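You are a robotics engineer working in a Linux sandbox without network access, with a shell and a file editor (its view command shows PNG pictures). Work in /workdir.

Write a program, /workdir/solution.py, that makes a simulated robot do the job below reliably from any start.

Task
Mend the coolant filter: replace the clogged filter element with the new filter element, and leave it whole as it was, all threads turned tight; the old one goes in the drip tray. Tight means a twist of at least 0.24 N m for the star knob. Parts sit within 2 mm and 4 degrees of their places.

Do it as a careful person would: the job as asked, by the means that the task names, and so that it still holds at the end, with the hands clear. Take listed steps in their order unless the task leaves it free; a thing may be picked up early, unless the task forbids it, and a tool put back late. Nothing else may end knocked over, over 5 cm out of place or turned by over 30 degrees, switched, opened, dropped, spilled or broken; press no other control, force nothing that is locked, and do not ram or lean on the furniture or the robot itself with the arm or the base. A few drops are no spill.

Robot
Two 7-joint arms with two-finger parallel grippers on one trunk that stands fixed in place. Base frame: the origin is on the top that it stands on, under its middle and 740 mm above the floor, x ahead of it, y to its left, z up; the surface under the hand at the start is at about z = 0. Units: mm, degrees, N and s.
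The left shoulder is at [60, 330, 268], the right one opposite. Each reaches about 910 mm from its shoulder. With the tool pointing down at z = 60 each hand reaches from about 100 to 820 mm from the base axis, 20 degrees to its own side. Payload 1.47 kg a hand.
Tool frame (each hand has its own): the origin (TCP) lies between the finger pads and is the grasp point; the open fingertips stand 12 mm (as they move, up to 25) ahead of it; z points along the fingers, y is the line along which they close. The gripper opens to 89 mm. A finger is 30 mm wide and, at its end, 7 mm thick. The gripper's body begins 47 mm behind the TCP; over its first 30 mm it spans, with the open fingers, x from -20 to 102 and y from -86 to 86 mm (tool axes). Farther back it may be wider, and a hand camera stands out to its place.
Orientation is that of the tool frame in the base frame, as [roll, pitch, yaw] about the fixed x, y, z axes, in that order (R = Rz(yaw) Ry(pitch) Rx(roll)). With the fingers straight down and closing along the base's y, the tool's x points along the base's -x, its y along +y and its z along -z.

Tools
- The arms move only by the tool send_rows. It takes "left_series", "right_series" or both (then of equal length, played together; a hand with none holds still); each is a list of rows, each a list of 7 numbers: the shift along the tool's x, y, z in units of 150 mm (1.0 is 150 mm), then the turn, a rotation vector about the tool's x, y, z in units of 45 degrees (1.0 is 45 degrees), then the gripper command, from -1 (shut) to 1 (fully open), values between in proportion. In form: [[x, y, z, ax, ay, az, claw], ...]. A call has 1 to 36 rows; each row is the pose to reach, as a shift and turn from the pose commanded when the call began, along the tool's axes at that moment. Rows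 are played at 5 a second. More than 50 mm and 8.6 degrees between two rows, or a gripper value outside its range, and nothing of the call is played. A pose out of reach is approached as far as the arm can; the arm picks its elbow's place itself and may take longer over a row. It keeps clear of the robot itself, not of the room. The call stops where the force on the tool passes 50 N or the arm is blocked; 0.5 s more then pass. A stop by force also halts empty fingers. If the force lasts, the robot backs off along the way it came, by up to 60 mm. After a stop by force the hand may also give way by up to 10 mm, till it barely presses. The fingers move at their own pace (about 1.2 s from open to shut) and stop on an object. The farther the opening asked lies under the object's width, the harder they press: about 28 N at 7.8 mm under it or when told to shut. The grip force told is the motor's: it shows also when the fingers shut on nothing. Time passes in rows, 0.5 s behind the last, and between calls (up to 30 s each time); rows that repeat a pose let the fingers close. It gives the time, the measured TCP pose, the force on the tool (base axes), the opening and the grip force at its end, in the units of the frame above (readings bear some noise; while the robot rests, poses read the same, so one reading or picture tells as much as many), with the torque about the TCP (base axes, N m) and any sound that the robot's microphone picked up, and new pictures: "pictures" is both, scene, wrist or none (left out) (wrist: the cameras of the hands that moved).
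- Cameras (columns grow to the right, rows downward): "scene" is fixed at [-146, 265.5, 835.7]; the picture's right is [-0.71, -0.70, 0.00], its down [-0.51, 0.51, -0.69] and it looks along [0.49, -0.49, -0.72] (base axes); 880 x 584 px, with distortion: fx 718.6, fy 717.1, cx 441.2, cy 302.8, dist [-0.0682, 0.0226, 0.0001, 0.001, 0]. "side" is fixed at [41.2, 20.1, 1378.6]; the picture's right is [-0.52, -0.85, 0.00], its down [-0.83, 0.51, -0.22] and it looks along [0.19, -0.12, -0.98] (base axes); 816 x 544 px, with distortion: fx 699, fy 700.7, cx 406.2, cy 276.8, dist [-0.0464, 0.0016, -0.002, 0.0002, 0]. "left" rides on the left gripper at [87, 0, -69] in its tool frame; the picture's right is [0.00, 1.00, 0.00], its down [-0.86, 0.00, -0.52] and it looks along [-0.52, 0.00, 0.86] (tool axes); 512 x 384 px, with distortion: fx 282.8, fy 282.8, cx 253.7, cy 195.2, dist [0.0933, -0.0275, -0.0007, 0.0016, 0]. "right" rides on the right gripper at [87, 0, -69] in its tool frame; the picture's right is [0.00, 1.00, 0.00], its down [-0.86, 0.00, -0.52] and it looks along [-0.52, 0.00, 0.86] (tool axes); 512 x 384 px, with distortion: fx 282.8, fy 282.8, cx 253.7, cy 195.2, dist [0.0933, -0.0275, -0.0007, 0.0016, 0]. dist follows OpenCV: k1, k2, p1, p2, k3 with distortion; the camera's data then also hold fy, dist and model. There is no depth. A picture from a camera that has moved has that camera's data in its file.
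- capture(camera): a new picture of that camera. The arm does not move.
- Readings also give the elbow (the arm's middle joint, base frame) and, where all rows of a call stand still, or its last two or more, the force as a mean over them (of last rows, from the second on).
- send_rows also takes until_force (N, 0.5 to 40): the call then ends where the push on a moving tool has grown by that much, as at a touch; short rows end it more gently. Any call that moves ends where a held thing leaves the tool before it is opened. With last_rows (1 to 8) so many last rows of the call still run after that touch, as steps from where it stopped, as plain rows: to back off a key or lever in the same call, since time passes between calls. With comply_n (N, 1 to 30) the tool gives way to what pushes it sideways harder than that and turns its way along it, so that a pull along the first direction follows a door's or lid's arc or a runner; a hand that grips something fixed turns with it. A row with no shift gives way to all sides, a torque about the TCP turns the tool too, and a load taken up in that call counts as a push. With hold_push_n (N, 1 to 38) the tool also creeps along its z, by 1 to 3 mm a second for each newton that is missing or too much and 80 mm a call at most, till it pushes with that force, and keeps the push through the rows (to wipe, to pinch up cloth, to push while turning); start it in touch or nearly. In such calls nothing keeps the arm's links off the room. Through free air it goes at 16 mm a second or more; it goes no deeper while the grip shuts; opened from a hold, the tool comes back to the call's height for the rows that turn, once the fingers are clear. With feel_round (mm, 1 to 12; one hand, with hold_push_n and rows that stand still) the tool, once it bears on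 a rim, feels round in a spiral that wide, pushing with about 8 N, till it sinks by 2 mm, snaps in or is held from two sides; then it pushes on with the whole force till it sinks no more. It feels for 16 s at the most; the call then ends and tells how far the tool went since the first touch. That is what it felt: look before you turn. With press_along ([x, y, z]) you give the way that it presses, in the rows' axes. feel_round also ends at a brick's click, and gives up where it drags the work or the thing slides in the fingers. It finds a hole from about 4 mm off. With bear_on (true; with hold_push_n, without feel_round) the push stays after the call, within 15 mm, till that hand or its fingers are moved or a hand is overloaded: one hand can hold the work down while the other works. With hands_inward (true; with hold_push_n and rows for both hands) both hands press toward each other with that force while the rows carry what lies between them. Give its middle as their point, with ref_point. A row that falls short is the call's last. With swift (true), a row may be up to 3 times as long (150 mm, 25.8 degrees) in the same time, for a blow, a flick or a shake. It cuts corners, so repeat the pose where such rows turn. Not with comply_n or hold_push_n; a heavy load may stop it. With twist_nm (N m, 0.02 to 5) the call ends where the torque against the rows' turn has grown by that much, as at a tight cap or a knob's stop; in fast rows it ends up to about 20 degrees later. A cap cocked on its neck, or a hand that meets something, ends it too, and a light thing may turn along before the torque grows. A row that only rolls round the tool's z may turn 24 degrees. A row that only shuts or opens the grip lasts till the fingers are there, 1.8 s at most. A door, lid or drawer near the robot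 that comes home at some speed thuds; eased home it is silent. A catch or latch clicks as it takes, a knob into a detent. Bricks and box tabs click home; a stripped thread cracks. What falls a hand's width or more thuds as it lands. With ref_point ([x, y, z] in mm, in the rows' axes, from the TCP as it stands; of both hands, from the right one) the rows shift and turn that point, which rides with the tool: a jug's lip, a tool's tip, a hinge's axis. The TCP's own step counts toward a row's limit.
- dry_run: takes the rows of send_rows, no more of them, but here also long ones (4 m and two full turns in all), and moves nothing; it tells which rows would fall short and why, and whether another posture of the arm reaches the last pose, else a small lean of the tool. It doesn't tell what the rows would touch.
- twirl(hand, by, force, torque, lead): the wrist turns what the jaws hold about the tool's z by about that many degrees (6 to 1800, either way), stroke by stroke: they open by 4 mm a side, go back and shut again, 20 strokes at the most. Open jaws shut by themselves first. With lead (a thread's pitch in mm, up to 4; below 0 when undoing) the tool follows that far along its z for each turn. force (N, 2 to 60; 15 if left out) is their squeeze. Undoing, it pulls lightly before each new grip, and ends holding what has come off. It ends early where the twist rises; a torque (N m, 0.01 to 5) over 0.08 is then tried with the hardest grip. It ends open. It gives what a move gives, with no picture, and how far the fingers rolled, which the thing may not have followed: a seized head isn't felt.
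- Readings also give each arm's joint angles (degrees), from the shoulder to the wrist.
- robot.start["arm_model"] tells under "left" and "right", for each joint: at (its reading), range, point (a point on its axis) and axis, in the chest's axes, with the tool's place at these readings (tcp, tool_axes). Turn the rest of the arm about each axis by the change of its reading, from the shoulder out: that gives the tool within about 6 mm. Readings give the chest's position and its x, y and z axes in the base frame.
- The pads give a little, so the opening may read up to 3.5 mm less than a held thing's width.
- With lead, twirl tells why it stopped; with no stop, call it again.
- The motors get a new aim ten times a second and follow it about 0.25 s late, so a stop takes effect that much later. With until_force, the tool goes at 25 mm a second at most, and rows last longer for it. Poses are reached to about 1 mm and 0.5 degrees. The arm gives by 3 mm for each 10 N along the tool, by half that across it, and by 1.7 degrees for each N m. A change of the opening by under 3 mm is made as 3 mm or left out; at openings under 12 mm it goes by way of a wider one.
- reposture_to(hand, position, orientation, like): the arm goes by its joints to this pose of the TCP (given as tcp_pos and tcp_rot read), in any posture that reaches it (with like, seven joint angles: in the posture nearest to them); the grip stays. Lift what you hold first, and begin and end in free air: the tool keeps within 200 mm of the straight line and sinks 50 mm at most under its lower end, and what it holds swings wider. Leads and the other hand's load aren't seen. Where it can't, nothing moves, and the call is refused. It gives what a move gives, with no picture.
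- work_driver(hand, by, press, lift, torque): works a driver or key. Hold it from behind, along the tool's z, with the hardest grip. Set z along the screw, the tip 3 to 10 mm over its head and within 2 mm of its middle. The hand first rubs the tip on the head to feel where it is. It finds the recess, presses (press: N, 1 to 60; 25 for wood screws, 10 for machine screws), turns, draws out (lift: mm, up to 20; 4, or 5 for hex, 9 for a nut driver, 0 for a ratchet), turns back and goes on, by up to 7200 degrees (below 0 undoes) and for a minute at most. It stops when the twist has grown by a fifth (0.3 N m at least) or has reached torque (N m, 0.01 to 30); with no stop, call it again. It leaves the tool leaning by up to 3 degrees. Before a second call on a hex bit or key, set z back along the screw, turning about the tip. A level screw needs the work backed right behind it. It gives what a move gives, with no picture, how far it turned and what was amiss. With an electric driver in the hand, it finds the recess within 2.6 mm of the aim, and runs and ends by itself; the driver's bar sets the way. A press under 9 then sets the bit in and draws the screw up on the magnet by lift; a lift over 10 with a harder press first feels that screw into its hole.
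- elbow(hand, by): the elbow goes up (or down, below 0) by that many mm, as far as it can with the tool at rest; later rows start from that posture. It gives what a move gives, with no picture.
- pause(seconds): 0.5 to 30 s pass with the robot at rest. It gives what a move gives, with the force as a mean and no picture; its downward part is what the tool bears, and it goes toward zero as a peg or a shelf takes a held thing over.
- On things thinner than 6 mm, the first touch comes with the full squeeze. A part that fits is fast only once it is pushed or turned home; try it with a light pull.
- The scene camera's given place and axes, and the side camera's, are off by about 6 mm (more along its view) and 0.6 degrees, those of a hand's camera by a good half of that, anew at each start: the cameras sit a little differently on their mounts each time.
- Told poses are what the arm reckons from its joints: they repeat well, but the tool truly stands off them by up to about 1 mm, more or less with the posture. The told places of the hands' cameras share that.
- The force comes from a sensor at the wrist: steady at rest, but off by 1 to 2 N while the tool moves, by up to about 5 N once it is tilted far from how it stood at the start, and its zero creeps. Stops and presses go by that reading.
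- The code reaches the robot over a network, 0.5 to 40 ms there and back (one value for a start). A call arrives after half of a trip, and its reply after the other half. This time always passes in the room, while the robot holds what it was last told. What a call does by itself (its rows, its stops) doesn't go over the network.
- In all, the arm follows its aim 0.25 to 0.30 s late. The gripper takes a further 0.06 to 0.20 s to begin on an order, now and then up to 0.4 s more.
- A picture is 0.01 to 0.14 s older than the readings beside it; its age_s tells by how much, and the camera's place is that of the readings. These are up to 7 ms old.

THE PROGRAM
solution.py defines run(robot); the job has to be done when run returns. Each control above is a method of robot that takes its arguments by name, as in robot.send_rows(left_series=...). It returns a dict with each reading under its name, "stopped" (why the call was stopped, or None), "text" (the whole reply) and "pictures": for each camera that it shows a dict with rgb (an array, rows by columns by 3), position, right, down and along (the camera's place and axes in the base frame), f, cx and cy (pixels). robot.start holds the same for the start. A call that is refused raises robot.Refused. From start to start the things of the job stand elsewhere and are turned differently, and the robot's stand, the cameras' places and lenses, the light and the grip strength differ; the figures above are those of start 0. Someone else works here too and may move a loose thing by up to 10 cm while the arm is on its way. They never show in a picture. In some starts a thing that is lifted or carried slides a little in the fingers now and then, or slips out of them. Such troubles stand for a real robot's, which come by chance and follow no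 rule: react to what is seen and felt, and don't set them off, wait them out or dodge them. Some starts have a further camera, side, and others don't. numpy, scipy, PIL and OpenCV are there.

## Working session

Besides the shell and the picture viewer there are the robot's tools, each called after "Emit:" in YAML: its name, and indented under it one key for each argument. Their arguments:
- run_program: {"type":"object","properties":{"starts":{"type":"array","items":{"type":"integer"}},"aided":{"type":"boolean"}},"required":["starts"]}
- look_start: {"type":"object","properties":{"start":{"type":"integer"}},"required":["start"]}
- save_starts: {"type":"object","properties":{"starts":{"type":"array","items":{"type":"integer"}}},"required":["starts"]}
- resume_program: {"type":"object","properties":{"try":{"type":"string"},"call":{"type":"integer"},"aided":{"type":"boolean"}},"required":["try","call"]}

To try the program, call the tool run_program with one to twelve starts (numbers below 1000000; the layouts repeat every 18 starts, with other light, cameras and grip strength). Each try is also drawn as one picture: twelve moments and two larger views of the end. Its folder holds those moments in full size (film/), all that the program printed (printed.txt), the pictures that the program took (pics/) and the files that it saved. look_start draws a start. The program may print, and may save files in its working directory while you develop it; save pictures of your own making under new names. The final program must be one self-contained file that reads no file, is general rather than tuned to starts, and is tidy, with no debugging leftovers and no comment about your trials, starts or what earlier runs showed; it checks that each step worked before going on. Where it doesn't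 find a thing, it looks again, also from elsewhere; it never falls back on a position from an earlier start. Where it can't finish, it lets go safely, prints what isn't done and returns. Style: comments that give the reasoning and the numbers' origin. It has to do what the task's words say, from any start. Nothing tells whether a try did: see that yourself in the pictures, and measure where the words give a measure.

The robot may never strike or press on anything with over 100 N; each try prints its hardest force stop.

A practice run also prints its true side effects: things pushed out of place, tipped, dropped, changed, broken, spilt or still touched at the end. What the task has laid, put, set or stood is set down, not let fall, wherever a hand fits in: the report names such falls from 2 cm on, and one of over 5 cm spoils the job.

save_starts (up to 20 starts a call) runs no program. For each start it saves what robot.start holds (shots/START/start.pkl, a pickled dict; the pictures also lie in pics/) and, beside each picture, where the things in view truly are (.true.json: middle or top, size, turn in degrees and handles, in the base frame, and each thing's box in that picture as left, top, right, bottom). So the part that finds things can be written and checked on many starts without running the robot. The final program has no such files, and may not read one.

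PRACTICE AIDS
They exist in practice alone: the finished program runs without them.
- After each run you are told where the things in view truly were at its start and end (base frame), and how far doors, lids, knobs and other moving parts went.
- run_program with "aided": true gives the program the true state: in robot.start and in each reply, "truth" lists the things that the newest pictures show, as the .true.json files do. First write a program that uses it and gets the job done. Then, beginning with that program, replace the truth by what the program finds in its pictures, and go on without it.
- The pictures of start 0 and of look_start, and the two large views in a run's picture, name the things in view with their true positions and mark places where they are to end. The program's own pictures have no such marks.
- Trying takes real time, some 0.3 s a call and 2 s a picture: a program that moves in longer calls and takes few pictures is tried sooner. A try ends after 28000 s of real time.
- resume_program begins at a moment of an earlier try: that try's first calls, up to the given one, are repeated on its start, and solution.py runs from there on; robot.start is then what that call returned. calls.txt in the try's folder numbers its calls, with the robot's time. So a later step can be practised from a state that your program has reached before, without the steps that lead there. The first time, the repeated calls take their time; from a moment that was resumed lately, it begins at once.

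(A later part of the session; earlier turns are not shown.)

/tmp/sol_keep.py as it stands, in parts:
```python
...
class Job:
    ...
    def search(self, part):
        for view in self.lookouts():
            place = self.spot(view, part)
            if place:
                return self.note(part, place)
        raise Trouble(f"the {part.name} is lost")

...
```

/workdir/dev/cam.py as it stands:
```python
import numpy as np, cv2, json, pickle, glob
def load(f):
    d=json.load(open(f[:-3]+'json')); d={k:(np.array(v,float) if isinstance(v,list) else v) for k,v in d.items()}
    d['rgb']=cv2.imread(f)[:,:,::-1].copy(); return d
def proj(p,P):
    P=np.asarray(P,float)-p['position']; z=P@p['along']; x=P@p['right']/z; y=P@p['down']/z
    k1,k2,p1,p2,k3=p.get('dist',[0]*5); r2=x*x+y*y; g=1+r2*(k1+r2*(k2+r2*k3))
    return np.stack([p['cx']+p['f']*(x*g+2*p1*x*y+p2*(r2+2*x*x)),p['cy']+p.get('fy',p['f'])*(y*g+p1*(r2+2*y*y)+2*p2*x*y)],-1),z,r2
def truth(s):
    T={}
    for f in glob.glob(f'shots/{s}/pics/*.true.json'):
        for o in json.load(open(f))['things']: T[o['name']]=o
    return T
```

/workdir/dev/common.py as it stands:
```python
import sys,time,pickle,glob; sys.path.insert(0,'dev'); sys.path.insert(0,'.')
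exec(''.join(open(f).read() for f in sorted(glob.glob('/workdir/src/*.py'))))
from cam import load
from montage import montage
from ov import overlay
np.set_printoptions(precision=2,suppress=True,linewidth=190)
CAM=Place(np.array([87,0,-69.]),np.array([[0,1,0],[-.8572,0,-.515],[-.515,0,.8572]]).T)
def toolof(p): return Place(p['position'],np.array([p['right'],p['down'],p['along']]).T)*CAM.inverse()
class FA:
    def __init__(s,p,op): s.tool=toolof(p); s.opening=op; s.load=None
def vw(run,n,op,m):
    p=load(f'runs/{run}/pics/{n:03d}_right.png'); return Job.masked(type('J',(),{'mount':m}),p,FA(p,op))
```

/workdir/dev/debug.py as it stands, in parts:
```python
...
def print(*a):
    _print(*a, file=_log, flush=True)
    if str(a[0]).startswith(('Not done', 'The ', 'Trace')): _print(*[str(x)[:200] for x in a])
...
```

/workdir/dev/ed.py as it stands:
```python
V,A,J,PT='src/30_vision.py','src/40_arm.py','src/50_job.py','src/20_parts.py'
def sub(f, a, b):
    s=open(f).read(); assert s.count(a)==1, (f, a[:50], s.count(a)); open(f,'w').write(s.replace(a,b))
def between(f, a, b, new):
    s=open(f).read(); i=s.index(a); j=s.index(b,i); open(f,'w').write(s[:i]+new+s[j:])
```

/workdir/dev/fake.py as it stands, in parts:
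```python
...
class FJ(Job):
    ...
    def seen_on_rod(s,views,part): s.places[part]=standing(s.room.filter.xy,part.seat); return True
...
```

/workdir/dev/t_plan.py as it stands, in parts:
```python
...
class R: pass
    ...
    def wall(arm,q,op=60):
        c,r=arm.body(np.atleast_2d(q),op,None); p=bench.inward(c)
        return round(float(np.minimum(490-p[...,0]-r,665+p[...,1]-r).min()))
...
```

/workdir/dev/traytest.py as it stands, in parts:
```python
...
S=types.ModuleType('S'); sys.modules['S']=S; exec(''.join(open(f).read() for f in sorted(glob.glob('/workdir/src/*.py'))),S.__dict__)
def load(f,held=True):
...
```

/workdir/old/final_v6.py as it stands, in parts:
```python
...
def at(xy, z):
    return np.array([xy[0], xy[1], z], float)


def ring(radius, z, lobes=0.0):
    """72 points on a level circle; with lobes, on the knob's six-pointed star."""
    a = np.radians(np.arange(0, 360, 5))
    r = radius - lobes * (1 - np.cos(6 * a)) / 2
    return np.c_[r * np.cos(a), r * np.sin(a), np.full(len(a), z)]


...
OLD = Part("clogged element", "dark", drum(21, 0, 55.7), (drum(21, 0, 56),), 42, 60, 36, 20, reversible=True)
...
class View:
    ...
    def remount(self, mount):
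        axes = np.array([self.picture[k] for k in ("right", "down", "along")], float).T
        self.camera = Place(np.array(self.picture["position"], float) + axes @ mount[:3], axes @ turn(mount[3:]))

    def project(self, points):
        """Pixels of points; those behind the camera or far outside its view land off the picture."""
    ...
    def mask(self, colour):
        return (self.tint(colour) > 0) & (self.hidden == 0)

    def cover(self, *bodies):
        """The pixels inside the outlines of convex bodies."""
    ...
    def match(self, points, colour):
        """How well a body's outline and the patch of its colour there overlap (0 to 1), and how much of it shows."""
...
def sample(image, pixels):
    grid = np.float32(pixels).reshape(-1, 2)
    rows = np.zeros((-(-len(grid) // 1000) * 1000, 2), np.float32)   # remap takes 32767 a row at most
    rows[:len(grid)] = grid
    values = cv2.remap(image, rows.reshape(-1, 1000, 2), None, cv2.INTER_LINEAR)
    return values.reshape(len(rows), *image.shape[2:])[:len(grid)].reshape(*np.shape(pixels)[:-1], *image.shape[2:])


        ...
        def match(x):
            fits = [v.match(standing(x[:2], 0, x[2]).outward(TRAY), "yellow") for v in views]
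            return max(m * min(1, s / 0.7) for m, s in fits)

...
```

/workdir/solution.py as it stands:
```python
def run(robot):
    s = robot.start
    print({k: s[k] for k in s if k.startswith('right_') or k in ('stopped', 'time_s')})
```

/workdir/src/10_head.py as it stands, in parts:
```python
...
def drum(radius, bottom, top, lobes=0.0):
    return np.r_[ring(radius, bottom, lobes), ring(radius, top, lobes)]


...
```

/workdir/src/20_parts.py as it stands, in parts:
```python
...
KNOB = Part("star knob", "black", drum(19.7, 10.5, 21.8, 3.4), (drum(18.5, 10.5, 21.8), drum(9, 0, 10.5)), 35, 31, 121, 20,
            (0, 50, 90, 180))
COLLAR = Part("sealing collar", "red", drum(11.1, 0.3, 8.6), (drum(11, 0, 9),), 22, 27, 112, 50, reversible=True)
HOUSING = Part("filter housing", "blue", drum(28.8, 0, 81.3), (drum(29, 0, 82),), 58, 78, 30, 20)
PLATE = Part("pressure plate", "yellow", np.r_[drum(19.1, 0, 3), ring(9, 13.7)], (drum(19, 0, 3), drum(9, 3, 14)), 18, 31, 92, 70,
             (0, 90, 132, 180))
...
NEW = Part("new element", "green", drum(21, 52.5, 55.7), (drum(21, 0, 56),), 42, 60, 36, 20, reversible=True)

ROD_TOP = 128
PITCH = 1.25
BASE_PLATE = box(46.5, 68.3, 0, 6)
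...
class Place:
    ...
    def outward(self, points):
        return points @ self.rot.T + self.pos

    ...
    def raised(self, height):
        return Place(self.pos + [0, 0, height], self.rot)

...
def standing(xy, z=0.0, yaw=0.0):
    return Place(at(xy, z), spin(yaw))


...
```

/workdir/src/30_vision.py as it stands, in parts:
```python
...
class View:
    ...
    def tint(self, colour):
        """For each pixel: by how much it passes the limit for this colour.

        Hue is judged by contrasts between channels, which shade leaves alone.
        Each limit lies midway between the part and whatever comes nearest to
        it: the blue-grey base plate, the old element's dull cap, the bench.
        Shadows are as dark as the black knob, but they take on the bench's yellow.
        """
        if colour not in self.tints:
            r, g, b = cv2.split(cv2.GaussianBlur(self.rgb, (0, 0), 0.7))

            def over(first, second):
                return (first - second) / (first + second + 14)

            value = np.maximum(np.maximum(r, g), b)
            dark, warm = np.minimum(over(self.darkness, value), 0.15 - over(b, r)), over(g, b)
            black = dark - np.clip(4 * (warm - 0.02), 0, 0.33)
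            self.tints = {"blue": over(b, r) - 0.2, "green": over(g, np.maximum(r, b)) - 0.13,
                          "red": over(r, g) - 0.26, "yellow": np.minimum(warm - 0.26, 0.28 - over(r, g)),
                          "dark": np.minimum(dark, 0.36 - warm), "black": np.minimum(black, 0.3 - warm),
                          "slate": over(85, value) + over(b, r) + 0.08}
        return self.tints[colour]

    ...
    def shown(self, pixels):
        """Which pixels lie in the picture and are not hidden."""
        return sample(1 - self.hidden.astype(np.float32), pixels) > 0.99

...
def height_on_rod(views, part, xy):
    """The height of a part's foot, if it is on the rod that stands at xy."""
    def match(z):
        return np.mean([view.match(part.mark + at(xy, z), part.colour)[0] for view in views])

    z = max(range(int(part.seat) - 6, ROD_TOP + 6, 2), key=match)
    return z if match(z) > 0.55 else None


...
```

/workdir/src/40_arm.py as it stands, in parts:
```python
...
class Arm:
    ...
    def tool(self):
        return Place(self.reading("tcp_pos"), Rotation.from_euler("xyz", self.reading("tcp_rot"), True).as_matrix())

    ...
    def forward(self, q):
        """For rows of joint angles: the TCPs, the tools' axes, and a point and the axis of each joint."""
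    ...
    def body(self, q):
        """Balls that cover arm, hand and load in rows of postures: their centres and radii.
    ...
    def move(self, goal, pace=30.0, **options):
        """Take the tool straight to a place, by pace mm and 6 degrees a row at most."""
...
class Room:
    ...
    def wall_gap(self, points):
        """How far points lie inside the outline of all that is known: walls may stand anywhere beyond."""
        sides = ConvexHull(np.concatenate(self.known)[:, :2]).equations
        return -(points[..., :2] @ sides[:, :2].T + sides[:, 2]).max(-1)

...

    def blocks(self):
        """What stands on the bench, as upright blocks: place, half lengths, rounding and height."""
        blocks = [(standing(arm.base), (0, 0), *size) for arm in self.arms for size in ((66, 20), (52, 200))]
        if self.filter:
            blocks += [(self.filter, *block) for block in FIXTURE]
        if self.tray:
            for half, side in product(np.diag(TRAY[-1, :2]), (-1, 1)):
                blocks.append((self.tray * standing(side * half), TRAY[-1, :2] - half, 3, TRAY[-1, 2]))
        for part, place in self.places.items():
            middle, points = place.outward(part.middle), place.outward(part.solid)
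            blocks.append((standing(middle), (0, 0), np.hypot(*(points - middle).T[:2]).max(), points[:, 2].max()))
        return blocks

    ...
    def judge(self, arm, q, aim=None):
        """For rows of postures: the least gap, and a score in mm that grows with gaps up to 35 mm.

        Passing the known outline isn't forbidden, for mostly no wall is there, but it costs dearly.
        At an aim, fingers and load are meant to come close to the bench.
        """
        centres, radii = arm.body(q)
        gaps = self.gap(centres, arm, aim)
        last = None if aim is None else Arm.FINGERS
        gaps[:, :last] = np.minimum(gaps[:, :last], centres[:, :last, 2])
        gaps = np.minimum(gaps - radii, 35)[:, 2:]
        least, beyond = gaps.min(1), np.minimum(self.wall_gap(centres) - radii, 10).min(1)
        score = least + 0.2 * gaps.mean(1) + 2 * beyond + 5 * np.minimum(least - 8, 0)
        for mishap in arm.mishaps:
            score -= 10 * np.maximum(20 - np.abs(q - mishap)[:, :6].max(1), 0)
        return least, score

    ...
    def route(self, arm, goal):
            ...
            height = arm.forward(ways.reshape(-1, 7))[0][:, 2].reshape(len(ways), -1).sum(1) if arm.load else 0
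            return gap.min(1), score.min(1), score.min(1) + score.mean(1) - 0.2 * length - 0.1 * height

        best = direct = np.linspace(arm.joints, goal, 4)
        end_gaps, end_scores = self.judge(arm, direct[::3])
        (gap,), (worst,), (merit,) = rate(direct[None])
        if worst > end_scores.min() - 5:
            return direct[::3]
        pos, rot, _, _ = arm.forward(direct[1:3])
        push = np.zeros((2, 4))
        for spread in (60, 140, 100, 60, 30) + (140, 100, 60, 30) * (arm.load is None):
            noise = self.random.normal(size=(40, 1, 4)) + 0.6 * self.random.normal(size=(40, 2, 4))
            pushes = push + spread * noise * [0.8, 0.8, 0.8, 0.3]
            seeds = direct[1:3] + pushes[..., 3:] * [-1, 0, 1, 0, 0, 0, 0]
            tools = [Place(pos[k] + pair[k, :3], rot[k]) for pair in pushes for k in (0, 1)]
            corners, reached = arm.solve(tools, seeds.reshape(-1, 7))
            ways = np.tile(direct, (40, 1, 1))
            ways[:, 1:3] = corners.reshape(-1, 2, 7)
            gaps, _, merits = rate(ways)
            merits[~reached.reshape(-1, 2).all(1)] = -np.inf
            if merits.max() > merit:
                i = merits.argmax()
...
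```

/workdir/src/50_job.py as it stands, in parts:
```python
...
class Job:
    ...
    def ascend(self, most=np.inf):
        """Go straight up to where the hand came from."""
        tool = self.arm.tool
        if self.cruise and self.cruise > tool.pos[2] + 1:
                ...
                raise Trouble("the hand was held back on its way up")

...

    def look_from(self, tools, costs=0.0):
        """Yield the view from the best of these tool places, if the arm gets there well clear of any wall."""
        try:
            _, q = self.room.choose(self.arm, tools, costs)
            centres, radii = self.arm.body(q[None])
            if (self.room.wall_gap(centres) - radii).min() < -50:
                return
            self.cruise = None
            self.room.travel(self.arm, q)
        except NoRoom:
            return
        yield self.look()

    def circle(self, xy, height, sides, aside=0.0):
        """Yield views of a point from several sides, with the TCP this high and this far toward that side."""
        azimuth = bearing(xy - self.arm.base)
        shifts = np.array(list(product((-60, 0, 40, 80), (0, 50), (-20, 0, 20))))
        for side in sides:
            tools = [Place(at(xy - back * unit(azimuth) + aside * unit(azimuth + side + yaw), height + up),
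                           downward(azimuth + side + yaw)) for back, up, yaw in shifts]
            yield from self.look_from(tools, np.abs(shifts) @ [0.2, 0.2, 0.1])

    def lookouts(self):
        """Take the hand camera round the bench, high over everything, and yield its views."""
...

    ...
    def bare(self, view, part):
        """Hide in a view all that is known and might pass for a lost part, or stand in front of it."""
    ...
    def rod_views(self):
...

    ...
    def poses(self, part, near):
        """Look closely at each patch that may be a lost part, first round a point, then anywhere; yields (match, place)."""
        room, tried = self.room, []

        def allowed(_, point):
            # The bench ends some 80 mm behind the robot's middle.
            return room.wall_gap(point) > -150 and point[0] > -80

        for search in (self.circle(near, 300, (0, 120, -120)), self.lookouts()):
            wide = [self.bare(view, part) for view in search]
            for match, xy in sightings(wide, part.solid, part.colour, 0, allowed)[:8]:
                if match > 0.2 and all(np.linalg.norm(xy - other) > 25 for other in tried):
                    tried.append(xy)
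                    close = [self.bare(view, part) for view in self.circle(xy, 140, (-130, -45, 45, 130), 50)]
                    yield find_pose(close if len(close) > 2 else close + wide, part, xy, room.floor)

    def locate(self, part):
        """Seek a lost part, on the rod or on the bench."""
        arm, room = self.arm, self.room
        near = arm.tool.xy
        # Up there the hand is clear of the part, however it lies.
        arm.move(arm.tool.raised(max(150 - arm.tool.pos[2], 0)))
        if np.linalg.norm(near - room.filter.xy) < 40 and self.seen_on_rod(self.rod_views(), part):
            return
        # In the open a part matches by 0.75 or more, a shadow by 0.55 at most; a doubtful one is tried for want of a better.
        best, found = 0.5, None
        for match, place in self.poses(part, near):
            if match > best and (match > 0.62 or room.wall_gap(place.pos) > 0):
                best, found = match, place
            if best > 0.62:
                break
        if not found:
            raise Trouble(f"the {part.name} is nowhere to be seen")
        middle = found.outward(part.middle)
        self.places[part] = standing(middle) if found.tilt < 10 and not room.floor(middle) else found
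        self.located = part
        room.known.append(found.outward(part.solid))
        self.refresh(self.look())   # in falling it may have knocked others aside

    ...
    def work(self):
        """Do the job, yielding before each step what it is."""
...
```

Emit:
resume_program:
  try: "066_start2966"
  call: 317

```text
start 2966: the program ran to its end; ended at 495 s after 0 calls; force stops 0; side effects: none; picture: runs/069_start2966/film.png
truly, at the start (base frame, mm): new filter element middle [132.0, -69.0, 28.0], turned 150.0 degrees; filter housing middle [80.0, 190.0, 71.0], turned -90.0 degrees; star knob middle [80.0, 190.0, 132.0], turned -90.0 degrees; tray top [270.0, -286.0, 4.0], turned -69.0 degrees; drip tray middle [270.0, -286.0, 15.0], turned -69.0 degrees; leaflet middle [314.0, 316.0, 133.0], turned -87.0 degrees
truly, at the end (base frame, mm): new filter element middle [132.0, -69.0, 28.0], turned 150.0 degrees; pressure plate middle [80.0, 190.0, 99.0], turned -90.0 degrees; filter housing middle [360.0, -189.0, 41.0], turned 77.0 degrees; sealing collar middle [321.0, -129.0, 5.0], turned -10.0 degrees; star knob middle [240.0, -140.0, 11.0], turned 180.0 degrees; clogged filter element middle [80.0, 190.0, 64.0], turned -90.0 degrees; tray top [270.0, -286.0, 4.0], turned -69.0 degrees; drip tray middle [270.0, -286.0, 15.0], turned -69.0 degrees
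{'stopped': None, 'time_s': 494.9, 'right_tcp_pos': [311.5, -147.7, 99.2], 'right_tcp_rot': [179.1, -1.2, 114.3], 'right_wrist_force': [0.3, 0.1, 0.3], 'right_torque': [0.0, 0.05, -0.01], 'right_opening': 77.2, 'right_grasp_force': 0.0, 'right_joint angles': [-2.2, -23.9, 40.6, 159.0, 25.1, 41.3, -97.6], 'right_elbow': [-21.0, -293.1, 552.0]}
```

Emit:
resume_program:
  try: "066_start2966"
  call: 318

```text
start 2966: the program ran to its end; ended at 496 s after 0 calls; force stops 0; side effects: cf bowl is still touched; picture: runs/070_start2966/film.png
truly, at the start (base frame, mm): new filter element middle [132.0, -69.0, 28.0], turned 150.0 degrees; filter housing middle [80.0, 190.0, 71.0], turned -90.0 degrees; star knob middle [80.0, 190.0, 132.0], turned -90.0 degrees; tray top [270.0, -286.0, 4.0], turned -69.0 degrees; drip tray middle [270.0, -286.0, 15.0], turned -69.0 degrees; leaflet middle [314.0, 316.0, 133.0], turned -87.0 degrees
truly, at the end (base frame, mm): new filter element middle [132.0, -69.0, 28.0], turned 150.0 degrees; pressure plate middle [80.0, 190.0, 99.0], turned -90.0 degrees; filter housing middle [333.0, -317.0, 42.0], turned 54.0 degrees; sealing collar middle [321.0, -129.0, 5.0], turned -10.0 degrees; star knob middle [240.0, -140.0, 11.0], turned 180.0 degrees; clogged filter element middle [80.0, 190.0, 64.0], turned -90.0 degrees; tray top [244.0, -300.0, 4.0], turned -82.0 degrees; drip tray middle [244.0, -300.0, 15.0], turned -82.0 degrees
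{'stopped': None, 'time_s': 496.0, 'right_tcp_pos': [299.2, -332.7, 88.5], 'right_tcp_rot': [179.0, -1.8, 79.2], 'right_wrist_force': [1.8, -0.4, 5.3], 'right_torque': [-0.11, -0.1, -0.03], 'right_opening': 79.6, 'right_grasp_force': 2.5, 'right_joint angles': [-20.6, -38.0, 24.4, 173.0, 24.0, 43.6, -97.7], 'right_elbow': [-66.0, -259.1, 528.0]}
```

```bash
cd /workdir && cp old/final_v6.py solution.py && cat > dev/oldrod.py <<'EOF'
import sys,glob,numpy as np,cv2
sys.path.insert(0,'/workdir/dev')
from traytest import S,load
mount=np.array([-1.01, 0.3, 0.79, 0.32, 0.38, -0.23]); xy=np.array([80,189.9]); ims=[]
for n in (437,441,443,426):
    v,t=load('runs/066_start2966/pics/%d_right.png'%n,False); v.remount(mount)
    m=v.match(S.OLD.mark+S.at(xy,36),'dark'); cap=S.sample(v.rgb,v.project(S.ring(17,92)+S.at(xy,0)))
    print(n,np.round(m,2),np.percentile(cap,[10,50,90],axis=0).round().tolist())
    u,w=v.project(S.at(xy,70))[0].astype(int); P=lambda a:cv2.resize(cv2.copyMakeBorder(a,90,90,90,90,0)[w:w+180,u:u+180],(300,300),interpolation=0)
    k=np.dstack([v.cover(S.OLD.mark+S.at(xy,36))*255,v.mask('green')*255,v.mask('dark')*255]).astype(np.uint8)
    ims.append(np.vstack([P(v.picture['rgb'][...,::-1].copy()),P(k)]))
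cv2.imwrite('v/chk.png',np.hstack(ims))
EOF
python3 dev/oldrod.py; grep -h -B1 -A1 "seen_on_rod .* OLD" runs/0[3-6]*/log.txt | cut -c1-120 | head -40
```

```text
437 [0.35 1.02] [[76.0, 85.0, 79.0], [85.0, 94.0, 88.0], [93.0, 103.0, 97.0]]
441 [0.62 1.02] [[51.0, 63.0, 52.0], [57.0, 72.0, 59.0], [63.0, 79.0, 65.0]]
443 [0.66 1.03] [[46.0, 58.0, 45.0], [53.0, 66.0, 53.0], [59.0, 73.0, 59.0]]
426 [0.73 1.02] [[35.0, 40.0, 36.0], [61.0, 67.0, 64.0], [81.0, 86.0, 83.0]]
> locate OLD call 247
 seen_on_rod (  ) OLD = True P(229.7 140.4 36.0 y0 t0.0)
locate OLD = None P(229.7 140.4 36.0 y0 t0.0) mid [229.7 140.4  64. ] az 0 TRUE 
```

View /workdir/v/chk.png

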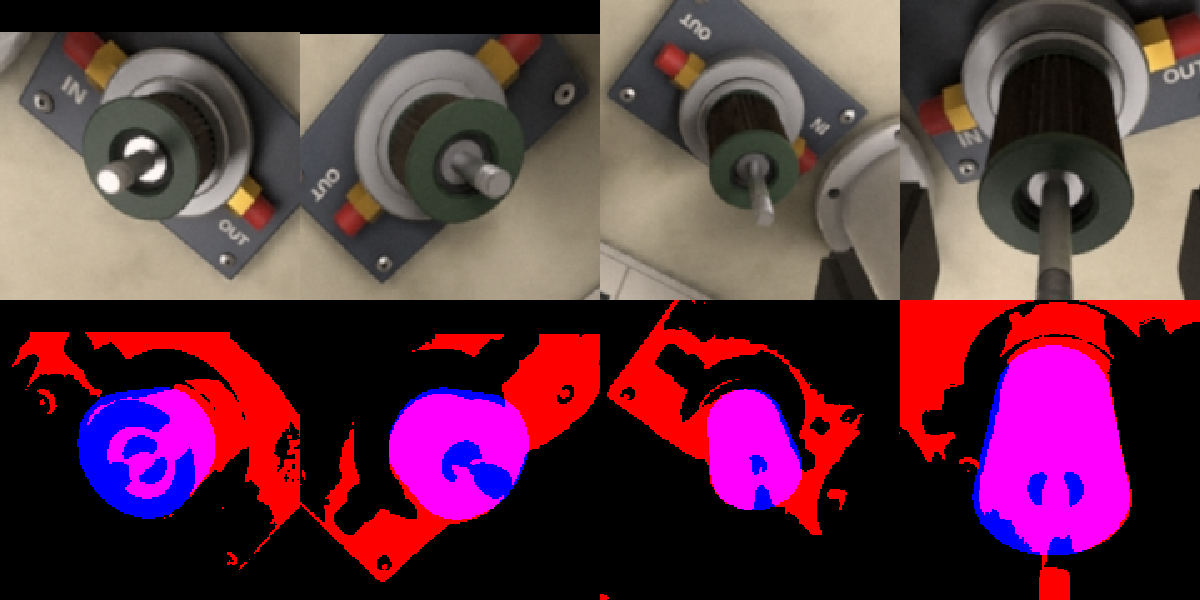

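```bash
cd /workdir && cat > dev/oldrod2.py <<'EOF'
import sys,glob,re,pickle,numpy as np,cv2
sys.path.insert(0,'/workdir/dev')
from traytest import S,load
rows=[]
for run in sorted(glob.glob('runs/06[0-27]_*')+glob.glob('runs/059_*')+glob.glob('runs/05[1-7]_*')):
    try: log=open(run+'/log.txt').read()
    except: continue
    m=re.search(r'^calibrate = None P\(([-\d.]+) ([-\d.]+) 0.0 y(-?\d+).*?\)(\[.*?\])',log,re.M)
    if not m: continue
    fl=S.standing((float(m[1]),float(m[2])),0,float(m[3])); xy=fl.xy; mount=np.array(eval(m[4]))
    for f in sorted(glob.glob(run+'/pics/*_right.png'))[8:]:
        import json
        j=json.load(open(f[:-4]+'.json')); p=np.array(j['position'])
        if np.linalg.norm(p[:2]-xy)>260: continue
        v,t=load(f,False); v.remount(mount)
        pix=v.project(S.OLD.mark+S.at(xy,36))
        if not v.shown(pix).all(): continue
        if v.match(S.HOUSING.mark+S.at(xy,30),'blue')[0]>0.2 or v.match(S.NEW.mark+S.at(xy,36),'green')[0]>0.25 or v.match(S.PLATE.mark+S.at(xy,92),'yellow')[0]>0.4: continue
        rows.append((f,fl.pos,fl.rot,mount))
pickle.dump(rows,open('/tmp/oldrod.pkl','wb')); print(len(rows))
EOF
time python3 dev/oldrod2.py
cat > dev/oldrod3.py <<'EOF'
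import sys,pickle,numpy as np,cv2
sys.path.insert(0,'/workdir/dev')
from traytest import S,load
out=[]
for f,pos,rot,mount in pickle.load(open('/tmp/oldrod.pkl','rb')):
    v,t=load(f,False); v.remount(mount); xy=pos[:2]
    m=max(v.match(S.OLD.mark+S.at(xy,z),'dark')[0] for z in (32,36,40,60,90,120))
    u,w=v.project(S.at(xy,70))[0].astype(int); im=cv2.copyMakeBorder(v.picture['rgb'][...,::-1],60,60,60,60,0)[w:w+120,u:u+120]
    im=cv2.resize(im,(70,70),interpolation=cv2.INTER_AREA); cv2.putText(im,'%.2f'%m,(0,10),0,0.38,(0,0,255)); out.append((m,im))
out.sort(key=lambda o:o[0]); ims=[o[1] for o in out]
if len(ims)>216: ims=ims[:216]
while len(ims)%18: ims.append(ims[0]*0)
cv2.imwrite('v/chk.png',np.vstack([np.hstack(ims[i:i+18]) for i in range(0,len(ims),18)]))
EOF
python3 dev/oldrod3.py
```

```text
101
real	0m32.465s
user	0m27.057s
sys	0m1.107s
```

View /workdir/v/chk.png

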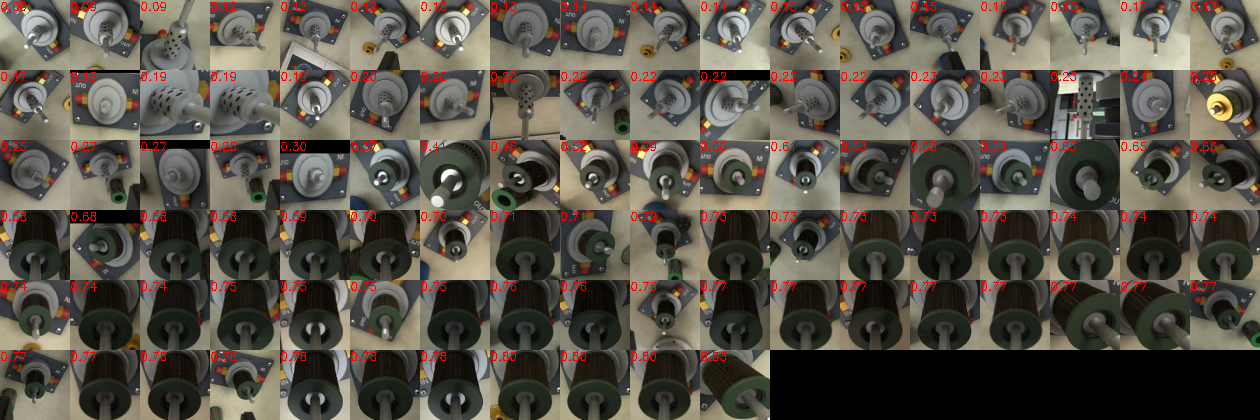

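```bash
cd /workdir && cat > dev/onrod.py <<'EOF'
import sys,glob,re,json,pickle,numpy as np,cv2
sys.path.insert(0,'/workdir/dev')
from traytest import S,load
res={p:[] for p in ('NEW','PLATE','HOUSING','COLLAR','KNOB')}
runs=sorted(glob.glob('runs/06[0-27]_*')+glob.glob('runs/059_*'))
for run in runs[int(sys.argv[1])::2]:
    log=open(run+'/log.txt').read()
    m=re.search(r'^calibrate = None P\(([-\d.]+) ([-\d.]+) 0.0 y(-?\d+).*?\)(\[.*?\])',log,re.M)
    if not m: continue
    xy=np.array([float(m[1]),float(m[2])]); mount=np.array(eval(m[4]))
    for f in sorted(glob.glob(run+'/pics/*_right.png'))[4:]:
        p=np.array(json.load(open(f[:-4]+'.json'))['position'])
        if np.linalg.norm(p[:2]-xy)>190 or not 200<p[2]<340: continue
        v,t=load(f,False); v.remount(mount)
        if not v.shown(v.project(S.drum(20,100,140)+S.at(xy,0))).all(): continue
        u,w=v.project(S.at(xy,110))[0].astype(int); im=cv2.resize(cv2.copyMakeBorder(v.picture['rgb'][...,::-1],60,60,60,60,0)[w:w+120,u:u+120],(64,64),interpolation=cv2.INTER_AREA)
        for name in res:
            part=getattr(S,name)
            mm=max(v.match(part.mark+S.at(xy,z),part.colour)[0] for z in (range(int(part.seat)-6,134,4) if name in('KNOB','COLLAR') else [part.seat,(part.seat+128)/2,128]))
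            res[name].append((mm,im))
pickle.dump(res,open('/tmp/onrod%s.pkl'%sys.argv[1],'wb'))
EOF
python3 dev/onrod.py 0 & python3 dev/onrod.py 1; wait
python3 - <<'EOF'
import pickle,numpy as np,cv2
a,b=[pickle.load(open('/tmp/onrod%d.pkl'%i,'rb')) for i in (0,1)]; rows=[]
for k in a:
    r=sorted(a[k]+b[k],key=lambda x:x[0]); print(k,np.histogram([x[0] for x in r],np.arange(0,1.01,0.1))[0])
    mid=[x for x in r if 0.25<x[0]<0.7]; idx=np.unique(np.linspace(0,len(mid)-1,40).astype(int)) if mid else []
    ims=[]
    for i in idx:
        im=mid[i][1].copy(); cv2.putText(im,'%s%.2f'%(k[0],mid[i][0]),(0,10),0,0.38,(0,0,255)); ims.append(im)
    while len(ims)%20: ims.append(np.zeros((64,64,3),np.uint8))
    rows+=[np.hstack(ims[i:i+20]) for i in range(0,len(ims),20)]
cv2.imwrite('/workdir/v/chk.png',np.vstack(rows))
EOF
```

```text
NEW [345  29   0   0   0   0  30   7   0   0]
PLATE [332  11   3   1   2   2   1   1  58   0]
HOUSING [108   1   0   0   5  53 121  55  40  28]
COLLAR [315  35   0   0   0   0  60   1   0   0]
KNOB [207  24   1   0   0   0   0   8 162   9]
```

View /workdir/v/chk.png

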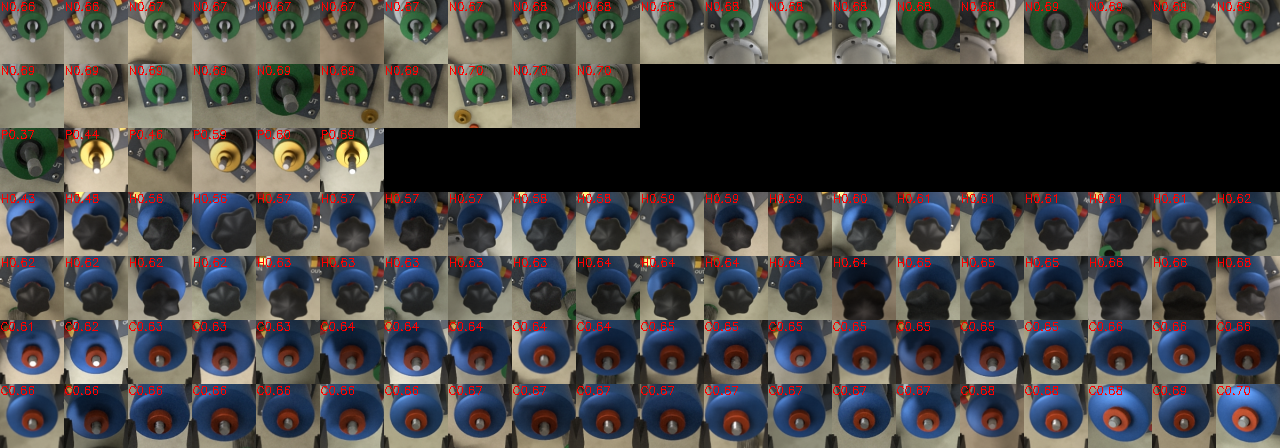

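```bash
cd /workdir && python3 - <<'EOF'
exec(open('dev/ed.py').read())
sub(V,'''"yellow": np.minimum(warm - 0.26, 0.28 - over(r, g)),''','''"yellow": np.minimum(warm - 0.26, 0.2 - np.abs(over(r, g) - 0.08)),''')
sub(V,'''    z = max(range(int(part.seat) - 6, ROD_TOP + 6, 2), key=match)
    return z if match(z) > 0.55 else None''','''    # The rod and a lamp's glare take up to half of the match; without the part it is 0.3 at most.
    z = max(range(int(part.seat) - 6, ROD_TOP + 6, 2), key=match)
    return z if match(z) > 0.42 else None''')
sub(PT,'''
ROD_TOP = 128''','''PARTS = (KNOB, COLLAR, HOUSING, PLATE, OLD, NEW)

ROD_TOP = 128''')
sub(A,'''    def blocks(self):''','''    def litter(self):
        """The height that a part whose place isn't known may reach, however it lies."""
        held = [arm.load[0] for arm in self.arms if arm.load]
        return max((np.hypot(2 * p.radius, p.height) for p in PARTS if p not in (*self.places, *held)), default=0)

    def blocks(self):''')
sub(A,'''np.minimum(gaps[:, :last], centres[:, :last, 2])''','''np.minimum(gaps[:, :last], centres[:, :last, 2] - self.litter())''')
sub(A,'''        pos, rot, _, _ = arm.forward(direct[1:3])
        push = np.zeros((2, 4))''','''        pos, rot, _, _ = arm.forward(direct[1:3])
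        # Lower than the way's ends, an empty hand might sweep up a thing that someone has moved.
        dip = -np.inf if arm.load else arm.forward(direct[::3])[0][:, 2].min() - pos[:, 2]
        push = np.zeros((2, 4))''')
sub(A,'''            seeds = direct[1:3] + pushes''','''            pushes[..., 2] = np.maximum(pushes[..., 2], dip)
            seeds = direct[1:3] + pushes''')
sub(J,'''        if np.linalg.norm(near - room.filter.xy) < 40 and self.seen_on_rod(self.rod_views(), part):''','''        if self.seen_on_rod(self.rod_views(), part):''')
EOF
cat > dev/t_search.py <<'EOF'
import sys
exec(open('dev/fake.py').read().split("if __name__=='__main__':")[0])
class FJ2(FJ):
    def unscrew(s,view): s.places[KNOB]=standing(s.room.filter.xy,128)
class F2(Fake):
    low=999
    def track(s,arm,qs,fly=False):
        super().track(arm,qs,fly)
        if arm.hand=='right': c,r=arm.body(np.atleast_2d(qs)); s.low=min(s.low,(c[:,2:,2]-r[2:]).min())
for n in map(int,sys.argv[1:]):
    t=time.time(); rb=F2(n); j=FJ2(rb); rb.job=j; j.nudge=np.zeros(2)
    for step in j.work():
        if step=='putting the clogged element in the tray': break
    w0=rb.wall[0]; j.ascend(); j.places.pop(HOUSING); j.arm.move(j.arm.tool.raised(max(150-j.arm.tool.pos[2],0)))
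    rb.wall=(999,''); rb.low=999; near=j.arm.tool.xy
    a=len(j.rod_views()),len(list(j.circle(near,300,(0,120,-120)))),len(list(j.lookouts())); w1=rb.wall[0]; out=[]
    for p in [(x,-655) for x in (0,150,300,450)]+[(480,y) for y in (-500,-300)]:
        xy=rb.bench.outward(at(p,0))[:2]
        if not (j.room.wall_gap(at(xy,0))>-150 and xy[0]>-80): continue
        rb.wall=(999,''); k=len(list(j.circle(xy,140,(-130,-45,45,130),50))); out.append((round(j.room.wall_gap(at(xy,0))),k,rb.wall[0]))
    print(n,'wall',w0,w1,'views',a,'low',round(rb.low),'(outline,views,wall)',out,round(time.time()-t),flush=True)
EOF
(timeout 560 python3 dev/t_search.py 0 1 2 3 4 5 6 7 8 > /tmp/f1 2>&1 &); timeout 560 python3 dev/t_search.py 9 10 11 12 13 14 15 16 17 > /tmp/f2 2>&1; sleep 10; cat /tmp/f1 /tmp/f2
```

```text
0 wall 149 171 views (3, 3, 8) low 127 (outline,views,wall) [(-40, 1, 17), (-28, 3, -2)] 9
1 wall 24 59 views (3, 3, 12) low 127 (outline,views,wall) [(-39, 3, 12), (-39, 2, 12), (-39, 2, -1), (-75, 1, 7), (-105, 2, 7), (-105, 1, 70)] 14
2 wall 12 60 views (3, 3, 12) low 117 (outline,views,wall) [(-27, 3, 10), (-27, 2, 12), (-27, 2, 6), (-29, 1, 24), (-59, 2, 24), (-59, 2, 60)] 16
3 wall 31 64 views (3, 3, 12) low 117 (outline,views,wall) [(-45, 3, 12), (-45, 2, 12), (-45, 2, 6), (-45, 2, 4), (-8, 4, -2), (-8, 3, -22)] 17
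4 wall 11 14 views (3, 3, 12) low 117 (outline,views,wall) [(5, 3, -16), (5, 3, -30), (5, 2, 6), (-2, 2, -27), (-32, 4, -2), (-32, 3, 8)] 17
5 wall 43 64 views (3, 3, 12) low 117 (outline,views,wall) [(-45, 3, 12), (-45, 2, 12), (-45, 1, 26), (-89, 1, 7), (-119, 1, 7), (-119, 1, 61)] 12
6 wall 127 171 views (3, 3, 8) low 117 (outline,views,wall) [(-68, 1, 11), (-35, 3, 1)] 7
7 wall 54 64 views (3, 3, 12) low 117 (outline,views,wall) [(-45, 3, 12), (-45, 2, 12), (-45, 2, 6), (-83, 1, 7), (-113, 2, 7), (-113, 1, 70)] 15
8 wall 170 165 views (3, 3, 12) low 127 (outline,views,wall) [(-60, 0, 999)] 8
9 wall 119 145 views (3, 3, 8) low 127 (outline,views,wall) [(-147, 0, 999), (-147, 0, 999), (-147, 0, 999), (-147, 0, 999), (-29, 1, 57), (-29, 4, -2)] 10
10 wall 170 165 views (3, 3, 12) low 127 (outline,views,wall) [(-56, 0, 999), (-20, 0, 999)] 9
11 wall 154 171 views (3, 3, 8) low 117 (outline,views,wall) [(-74, 1, 5), (-2, 4, -26)] 7
12 wall -12 119 views (3, 3, 12) low 127 (outline,views,wall) [(-3, 3, 11), (-3, 3, 1), (-3, 3, -20), (-49, 2, -34), (-79, 2, 11), (-79, 2, 65)] 17
13 wall 67 64 views (3, 3, 8) low 117 (outline,views,wall) [(-45, 2, 14), (-45, 2, 13), (-45, 2, 11), (-45, 2, -3), (-3, 4, -3), (-3, 3, -28)] 14
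14 wall -10 7 views (3, 3, 7) low 105 (outline,views,wall) [(5, 4, -23), (5, 3, -50), (5, 3, -38), (-107, 0, 999), (-137, 0, 999), (-137, 0, 999)] 22
15 wall 20 171 views (3, 3, 8) low 127 (outline,views,wall) [(-35, 3, 8), (-35, 3, 12), (-35, 2, 13), (-35, 1, 39), (-57, 2, 39), (-57, 2, 57)] 14
16 wall 113 154 views (3, 3, 12) low 127 (outline,views,wall) [(-142, 0, 999), (-142, 0, 999), (-142, 0, 999), (-142, 0, 999), (-66, 1, 64), (-66, 2, 64)] 11
17 wall 120 115 views (3, 3, 12) low 127 (outline,views,wall) [(-140, 0, 999), (-140, 0, 999), (-140, 0, 999), (-140, 0, 999), (-95, 0, 999), (-95, 1, 75)] 7
```

```bash
cd /workdir && sed -i 's/(self.room.wall_gap(centres) - radii).min() < -50:/(self.room.wall_gap(centres) - radii).min() < -15:/' src/50_job.py && sed -i "s/print(n,'wall',w0,w1,/print(n,j.log[0],'wall',w0,w1,/" dev/t_search.py && (timeout 560 python3 dev/t_search.py 0 1 2 3 4 5 6 7 8 > /tmp/f1 2>&1 &); timeout 560 python3 dev/t_search.py 9 10 11 12 13 14 15 16 17 > /tmp/f2 2>&1; sleep 10; cat /tmp/f1 /tmp/f2
```

```text
0 views 3+4 wall 149 171 views (3, 3, 8) low 127 (outline,views,wall) [(-40, 0, 999), (-28, 2, 55)] 7
1 views 3+4 wall 24 59 views (3, 3, 12) low 127 (outline,views,wall) [(-39, 1, 59), (-39, 1, 44), (-39, 0, 999), (-75, 0, 999), (-105, 0, 999), (-105, 0, 999)] 9
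2 views 3+4 wall 12 60 views (3, 3, 12) low 127 (outline,views,wall) [(-27, 1, 55), (-27, 1, 44), (-27, 1, 26), (-29, 1, 24), (-59, 2, 24), (-59, 2, 60)] 12
3 views 3+4 wall 31 64 views (3, 3, 12) low 117 (outline,views,wall) [(-45, 1, 62), (-45, 1, 44), (-45, 0, 999), (-45, 0, 999), (-8, 2, 35), (-8, 2, 35)] 12
4 views 3+4 wall 11 14 views (3, 3, 12) low 117 (outline,views,wall) [(5, 2, 4), (5, 2, 4), (5, 2, 6), (-2, 1, 15), (-32, 2, 16), (-32, 2, 20)] 13
5 views 3+4 wall 43 64 views (3, 3, 12) low 127 (outline,views,wall) [(-45, 1, 62), (-45, 1, 44), (-45, 0, 999), (-89, 0, 999), (-119, 0, 999), (-119, 0, 999)] 9
6 views 3+4 wall 127 171 views (3, 3, 8) low 117 (outline,views,wall) [(-68, 0, 999), (-35, 2, 54)] 6
7 views 3+4 wall 54 64 views (3, 3, 12) low 127 (outline,views,wall) [(-45, 1, 62), (-45, 1, 44), (-45, 0, 999), (-83, 0, 999), (-113, 0, 999), (-113, 0, 999)] 10
8 views 3+4 wall 170 165 views (3, 3, 12) low 127 (outline,views,wall) [(-60, 0, 999)] 7
9 views 3+4 wall 119 145 views (3, 3, 8) low 127 (outline,views,wall) [(-147, 0, 999), (-147, 0, 999), (-147, 0, 999), (-147, 0, 999), (-29, 1, 57), (-29, 2, 53)] 9
10 views 3+4 wall 170 165 views (3, 3, 12) low 127 (outline,views,wall) [(-56, 0, 999), (-20, 0, 999)] 7
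11 views 3+4 wall 154 171 views (3, 3, 8) low 117 (outline,views,wall) [(-74, 0, 999), (-2, 2, 25)] 6
12 views 3+4 wall -12 119 views (3, 3, 12) low 127 (outline,views,wall) [(-3, 3, 11), (-3, 3, 1), (-3, 2, 12), (-49, 1, 11), (-79, 1, 11), (-79, 1, 78)] 11
13 views 3+4 wall 67 64 views (3, 3, 8) low 127 (outline,views,wall) [(-45, 1, 53), (-45, 1, 51), (-45, 0, 999), (-45, 0, 999), (-3, 2, 31), (-3, 2, 24)] 11
14 views 0+4 wall -10 7 views (3, 3, 3) low 108 (outline,views,wall) [(5, 1, -35), (5, 3, -17), (5, 2, 11), (-107, 0, 999), (-137, 0, 999), (-137, 0, 999)] 16
15 views 3+4 wall 20 171 views (3, 3, 8) low 127 (outline,views,wall) [(-35, 2, 53), (-35, 1, 64), (-35, 1, 54), (-35, 1, 39), (-57, 2, 39), (-57, 2, 57)] 12
16 views 3+4 wall 113 154 views (3, 3, 12) low 127 (outline,views,wall) [(-142, 0, 999), (-142, 0, 999), (-142, 0, 999), (-142, 0, 999), (-66, 1, 64), (-66, 2, 64)] 10
17 views 3+4 wall 120 115 views (3, 3, 12) low 127 (outline,views,wall) [(-140, 0, 999), (-140, 0, 999), (-140, 0, 999), (-140, 0, 999), (-95, 0, 999), (-95, 0, 999)] 6
```

```bash
cd /workdir && python3 - <<'EOF'
import glob,re,collections
c=collections.Counter(); ex=[]
for f in sorted(glob.glob('runs/0[3-6]*/log.txt')):
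    n=None
    for l in open(f):
        if l.startswith('> locate'): n=[]; name=l.split()[2]
        elif 'find_pose' in l and n is not None: n.append(re.sub(r'\s+',' ',l.strip())[10:60])
        elif (l.startswith('locate') or l.startswith('! locate')) and n is not None:
            c[len(n)]+=1
            if len(n)>1 or any(' 4 views' not in x and ' 3 views' not in x for x in n): ex.append((f[5:-8],name,l[:8],n[:3],len(n)))
            n=None
print(sorted(c.items()))
for e in ex: print(e)
EOF
```

```text
[(0, 15), (1, 180), (2, 2)]
('059_start2453', 'HOUSING', 'locate H', ['2 4 views [231.8 -32.3] (0.52 P(144.7 -34.0 -0.5 y', '3 4 views [141.6 -31.4] (0.92 P(146.0 -34.8 -1.4 y'], 2)
('062_start130', 'KNOB', 'locate K', ['4 5 views [ 692.9 -427.6] (0.47 P(691.7 -421.9 8.3', '5 4 views [220.8 15.6] (0.82 P(235.6 24.0 18.4 y30'], 2)
```

```bash
cd /workdir && python3 - <<'EOF'
exec(open('dev/ed.py').read())
sub(J,'''    def look_from(self, tools, costs=0.0):
        """Yield the view from the best of these tool places, if the arm gets there well clear of any wall."""''','''    def look_from(self, tools, costs=0.0, leeway=50):
        """Yield the view from the best of these tool places, if the arm keeps within leeway mm of the known outline there."""''')
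sub(J,'''.min() < -15:
                return''','''.min() < -leeway:
                return''')
sub(J,'''    def circle(self, xy, height, sides, aside=0.0):''','''    def circle(self, xy, height, sides, aside=0.0, leeway=50):''')
sub(J,'''np.abs(shifts) @ [0.2, 0.2, 0.1])''','''np.abs(shifts) @ [0.2, 0.2, 0.1], leeway)''')
sub(J,'''                    close = [self.bare(view, part) for view in self.circle(xy, 140, (-130, -45, 45, 130), 50)]
''','''                    # A wall may stand right behind the patch; the balls overstate the arm by some 15 mm.
                    leeway = np.clip(15 - room.wall_gap(xy), 15, 50)
                    close = [self.bare(view, part) for view in self.circle(xy, 140, (-130, -45, 45, 130), 50, leeway)]
''')
s=open('dev/t_search.py').read().replace("(-130,-45,45,130),50)","(-130,-45,45,130),50,np.clip(15-j.room.wall_gap(xy),15,50))"); open('dev/t_search.py','w').write(s)
EOF
(timeout 560 python3 dev/t_search.py 0 1 2 3 4 5 6 7 8 > /tmp/f1 2>&1 &); timeout 560 python3 dev/t_search.py 9 10 11 12 13 14 15 16 17 > /tmp/f2 2>&1; sleep 10; cat /tmp/f1 /tmp/f2
```

```text
0 views 3+4 wall 149 171 views (3, 3, 8) low 127 (outline,views,wall) [(-40, 1, 17), (-28, 3, -2)] 8
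1 views 3+4 wall 24 59 views (3, 3, 12) low 127 (outline,views,wall) [(-39, 3, 12), (-39, 2, 12), (-39, 2, -1), (-75, 1, 7), (-105, 2, 7), (-105, 1, 70)] 12
2 views 3+4 wall 12 60 views (3, 3, 12) low 117 (outline,views,wall) [(-27, 3, 10), (-27, 2, 12), (-27, 2, 6), (-29, 1, 24), (-59, 2, 24), (-59, 2, 60)] 13
3 views 3+4 wall 31 64 views (3, 3, 12) low 117 (outline,views,wall) [(-45, 3, 12), (-45, 2, 12), (-45, 2, 6), (-45, 2, 4), (-8, 3, -2), (-8, 2, 35)] 13
4 views 3+4 wall 11 14 views (3, 3, 12) low 117 (outline,views,wall) [(5, 2, 4), (5, 2, 4), (5, 2, 6), (-2, 1, 15), (-32, 4, -2), (-32, 3, 8)] 12
5 views 3+4 wall 43 64 views (3, 3, 12) low 117 (outline,views,wall) [(-45, 3, 12), (-45, 2, 12), (-45, 1, 26), (-89, 1, 7), (-119, 1, 7), (-119, 1, 61)] 11
6 views 3+4 wall 127 171 views (3, 3, 8) low 117 (outline,views,wall) [(-68, 1, 11), (-35, 3, 1)] 6
7 views 3+4 wall 54 64 views (3, 3, 12) low 117 (outline,views,wall) [(-45, 3, 12), (-45, 2, 12), (-45, 2, 6), (-83, 1, 7), (-113, 2, 7), (-113, 1, 70)] 14
8 views 3+4 wall 170 165 views (3, 3, 12) low 127 (outline,views,wall) [(-60, 0, 999)] 7
9 views 3+4 wall 119 145 views (3, 3, 8) low 127 (outline,views,wall) [(-147, 0, 999), (-147, 0, 999), (-147, 0, 999), (-147, 0, 999), (-29, 1, 57), (-29, 4, -2)] 8
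10 views 3+4 wall 170 165 views (3, 3, 12) low 127 (outline,views,wall) [(-56, 0, 999), (-20, 0, 999)] 6
11 views 3+4 wall 154 171 views (3, 3, 8) low 117 (outline,views,wall) [(-74, 1, 5), (-2, 3, -26)] 5
12 views 3+4 wall -12 119 views (3, 3, 12) low 127 (outline,views,wall) [(-3, 3, 11), (-3, 3, 1), (-3, 2, 12), (-49, 2, -34), (-79, 2, 11), (-79, 2, 65)] 12
13 views 3+4 wall 67 64 views (3, 3, 8) low 117 (outline,views,wall) [(-45, 2, 14), (-45, 2, 13), (-45, 2, 11), (-45, 2, -3), (-3, 3, -3), (-3, 2, 33)] 12
14 views 0+4 wall -10 7 views (3, 3, 7) low 108 (outline,views,wall) [(5, 1, -9), (5, 3, -40), (5, 2, 11), (-107, 0, 999), (-137, 0, 999), (-137, 0, 999)] 17
15 views 3+4 wall 20 171 views (3, 3, 8) low 127 (outline,views,wall) [(-35, 3, 8), (-35, 3, 12), (-35, 2, 13), (-35, 1, 39), (-57, 2, 39), (-57, 2, 57)] 13
16 views 3+4 wall 113 154 views (3, 3, 12) low 127 (outline,views,wall) [(-142, 0, 999), (-142, 0, 999), (-142, 0, 999), (-142, 0, 999), (-66, 1, 64), (-66, 2, 64)] 10
17 views 3+4 wall 120 115 views (3, 3, 12) low 127 (outline,views,wall) [(-140, 0, 999), (-140, 0, 999), (-140, 0, 999), (-140, 0, 999), (-95, 0, 999), (-95, 1, 75)] 7
```

```bash
cd /workdir && (timeout 560 python3 dev/fake.py 0 1 2 3 4 5 6 7 8 > /tmp/f1 2>&1 &); timeout 560 python3 dev/fake.py 9 10 11 12 13 14 15 16 17 > /tmp/f2 2>&1; sleep 20; cat /tmp/f1 /tmp/f2 | cut -c1-190
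```

```text
Traceback (most recent call last):
  File "/workdir/dev/fake.py", line 69, in <module>
    try: list(j.work()); r='ok'
         ~~~~^^^^^^^^^^
  File "<string>", line 1575, in work
  File "<string>", line 1554, in see_to
  File "<string>", line 1263, in pick
  File "<string>", line 1478, in unscrew
  File "<string>", line 1468, in note_rod
AttributeError: 'NoneType' object has no attribute 'camera'
Traceback (most recent call last):
  File "/workdir/dev/fake.py", line 69, in <module>
    try: list(j.work()); r='ok'
         ~~~~^^^^^^^^^^
  File "<string>", line 1575, in work
  File "<string>", line 1554, in see_to
  File "<string>", line 1263, in pick
  File "<string>", line 1478, in unscrew
  File "<string>", line 1468, in note_rod
AttributeError: 'NoneType' object has no attribute 'camera'
```

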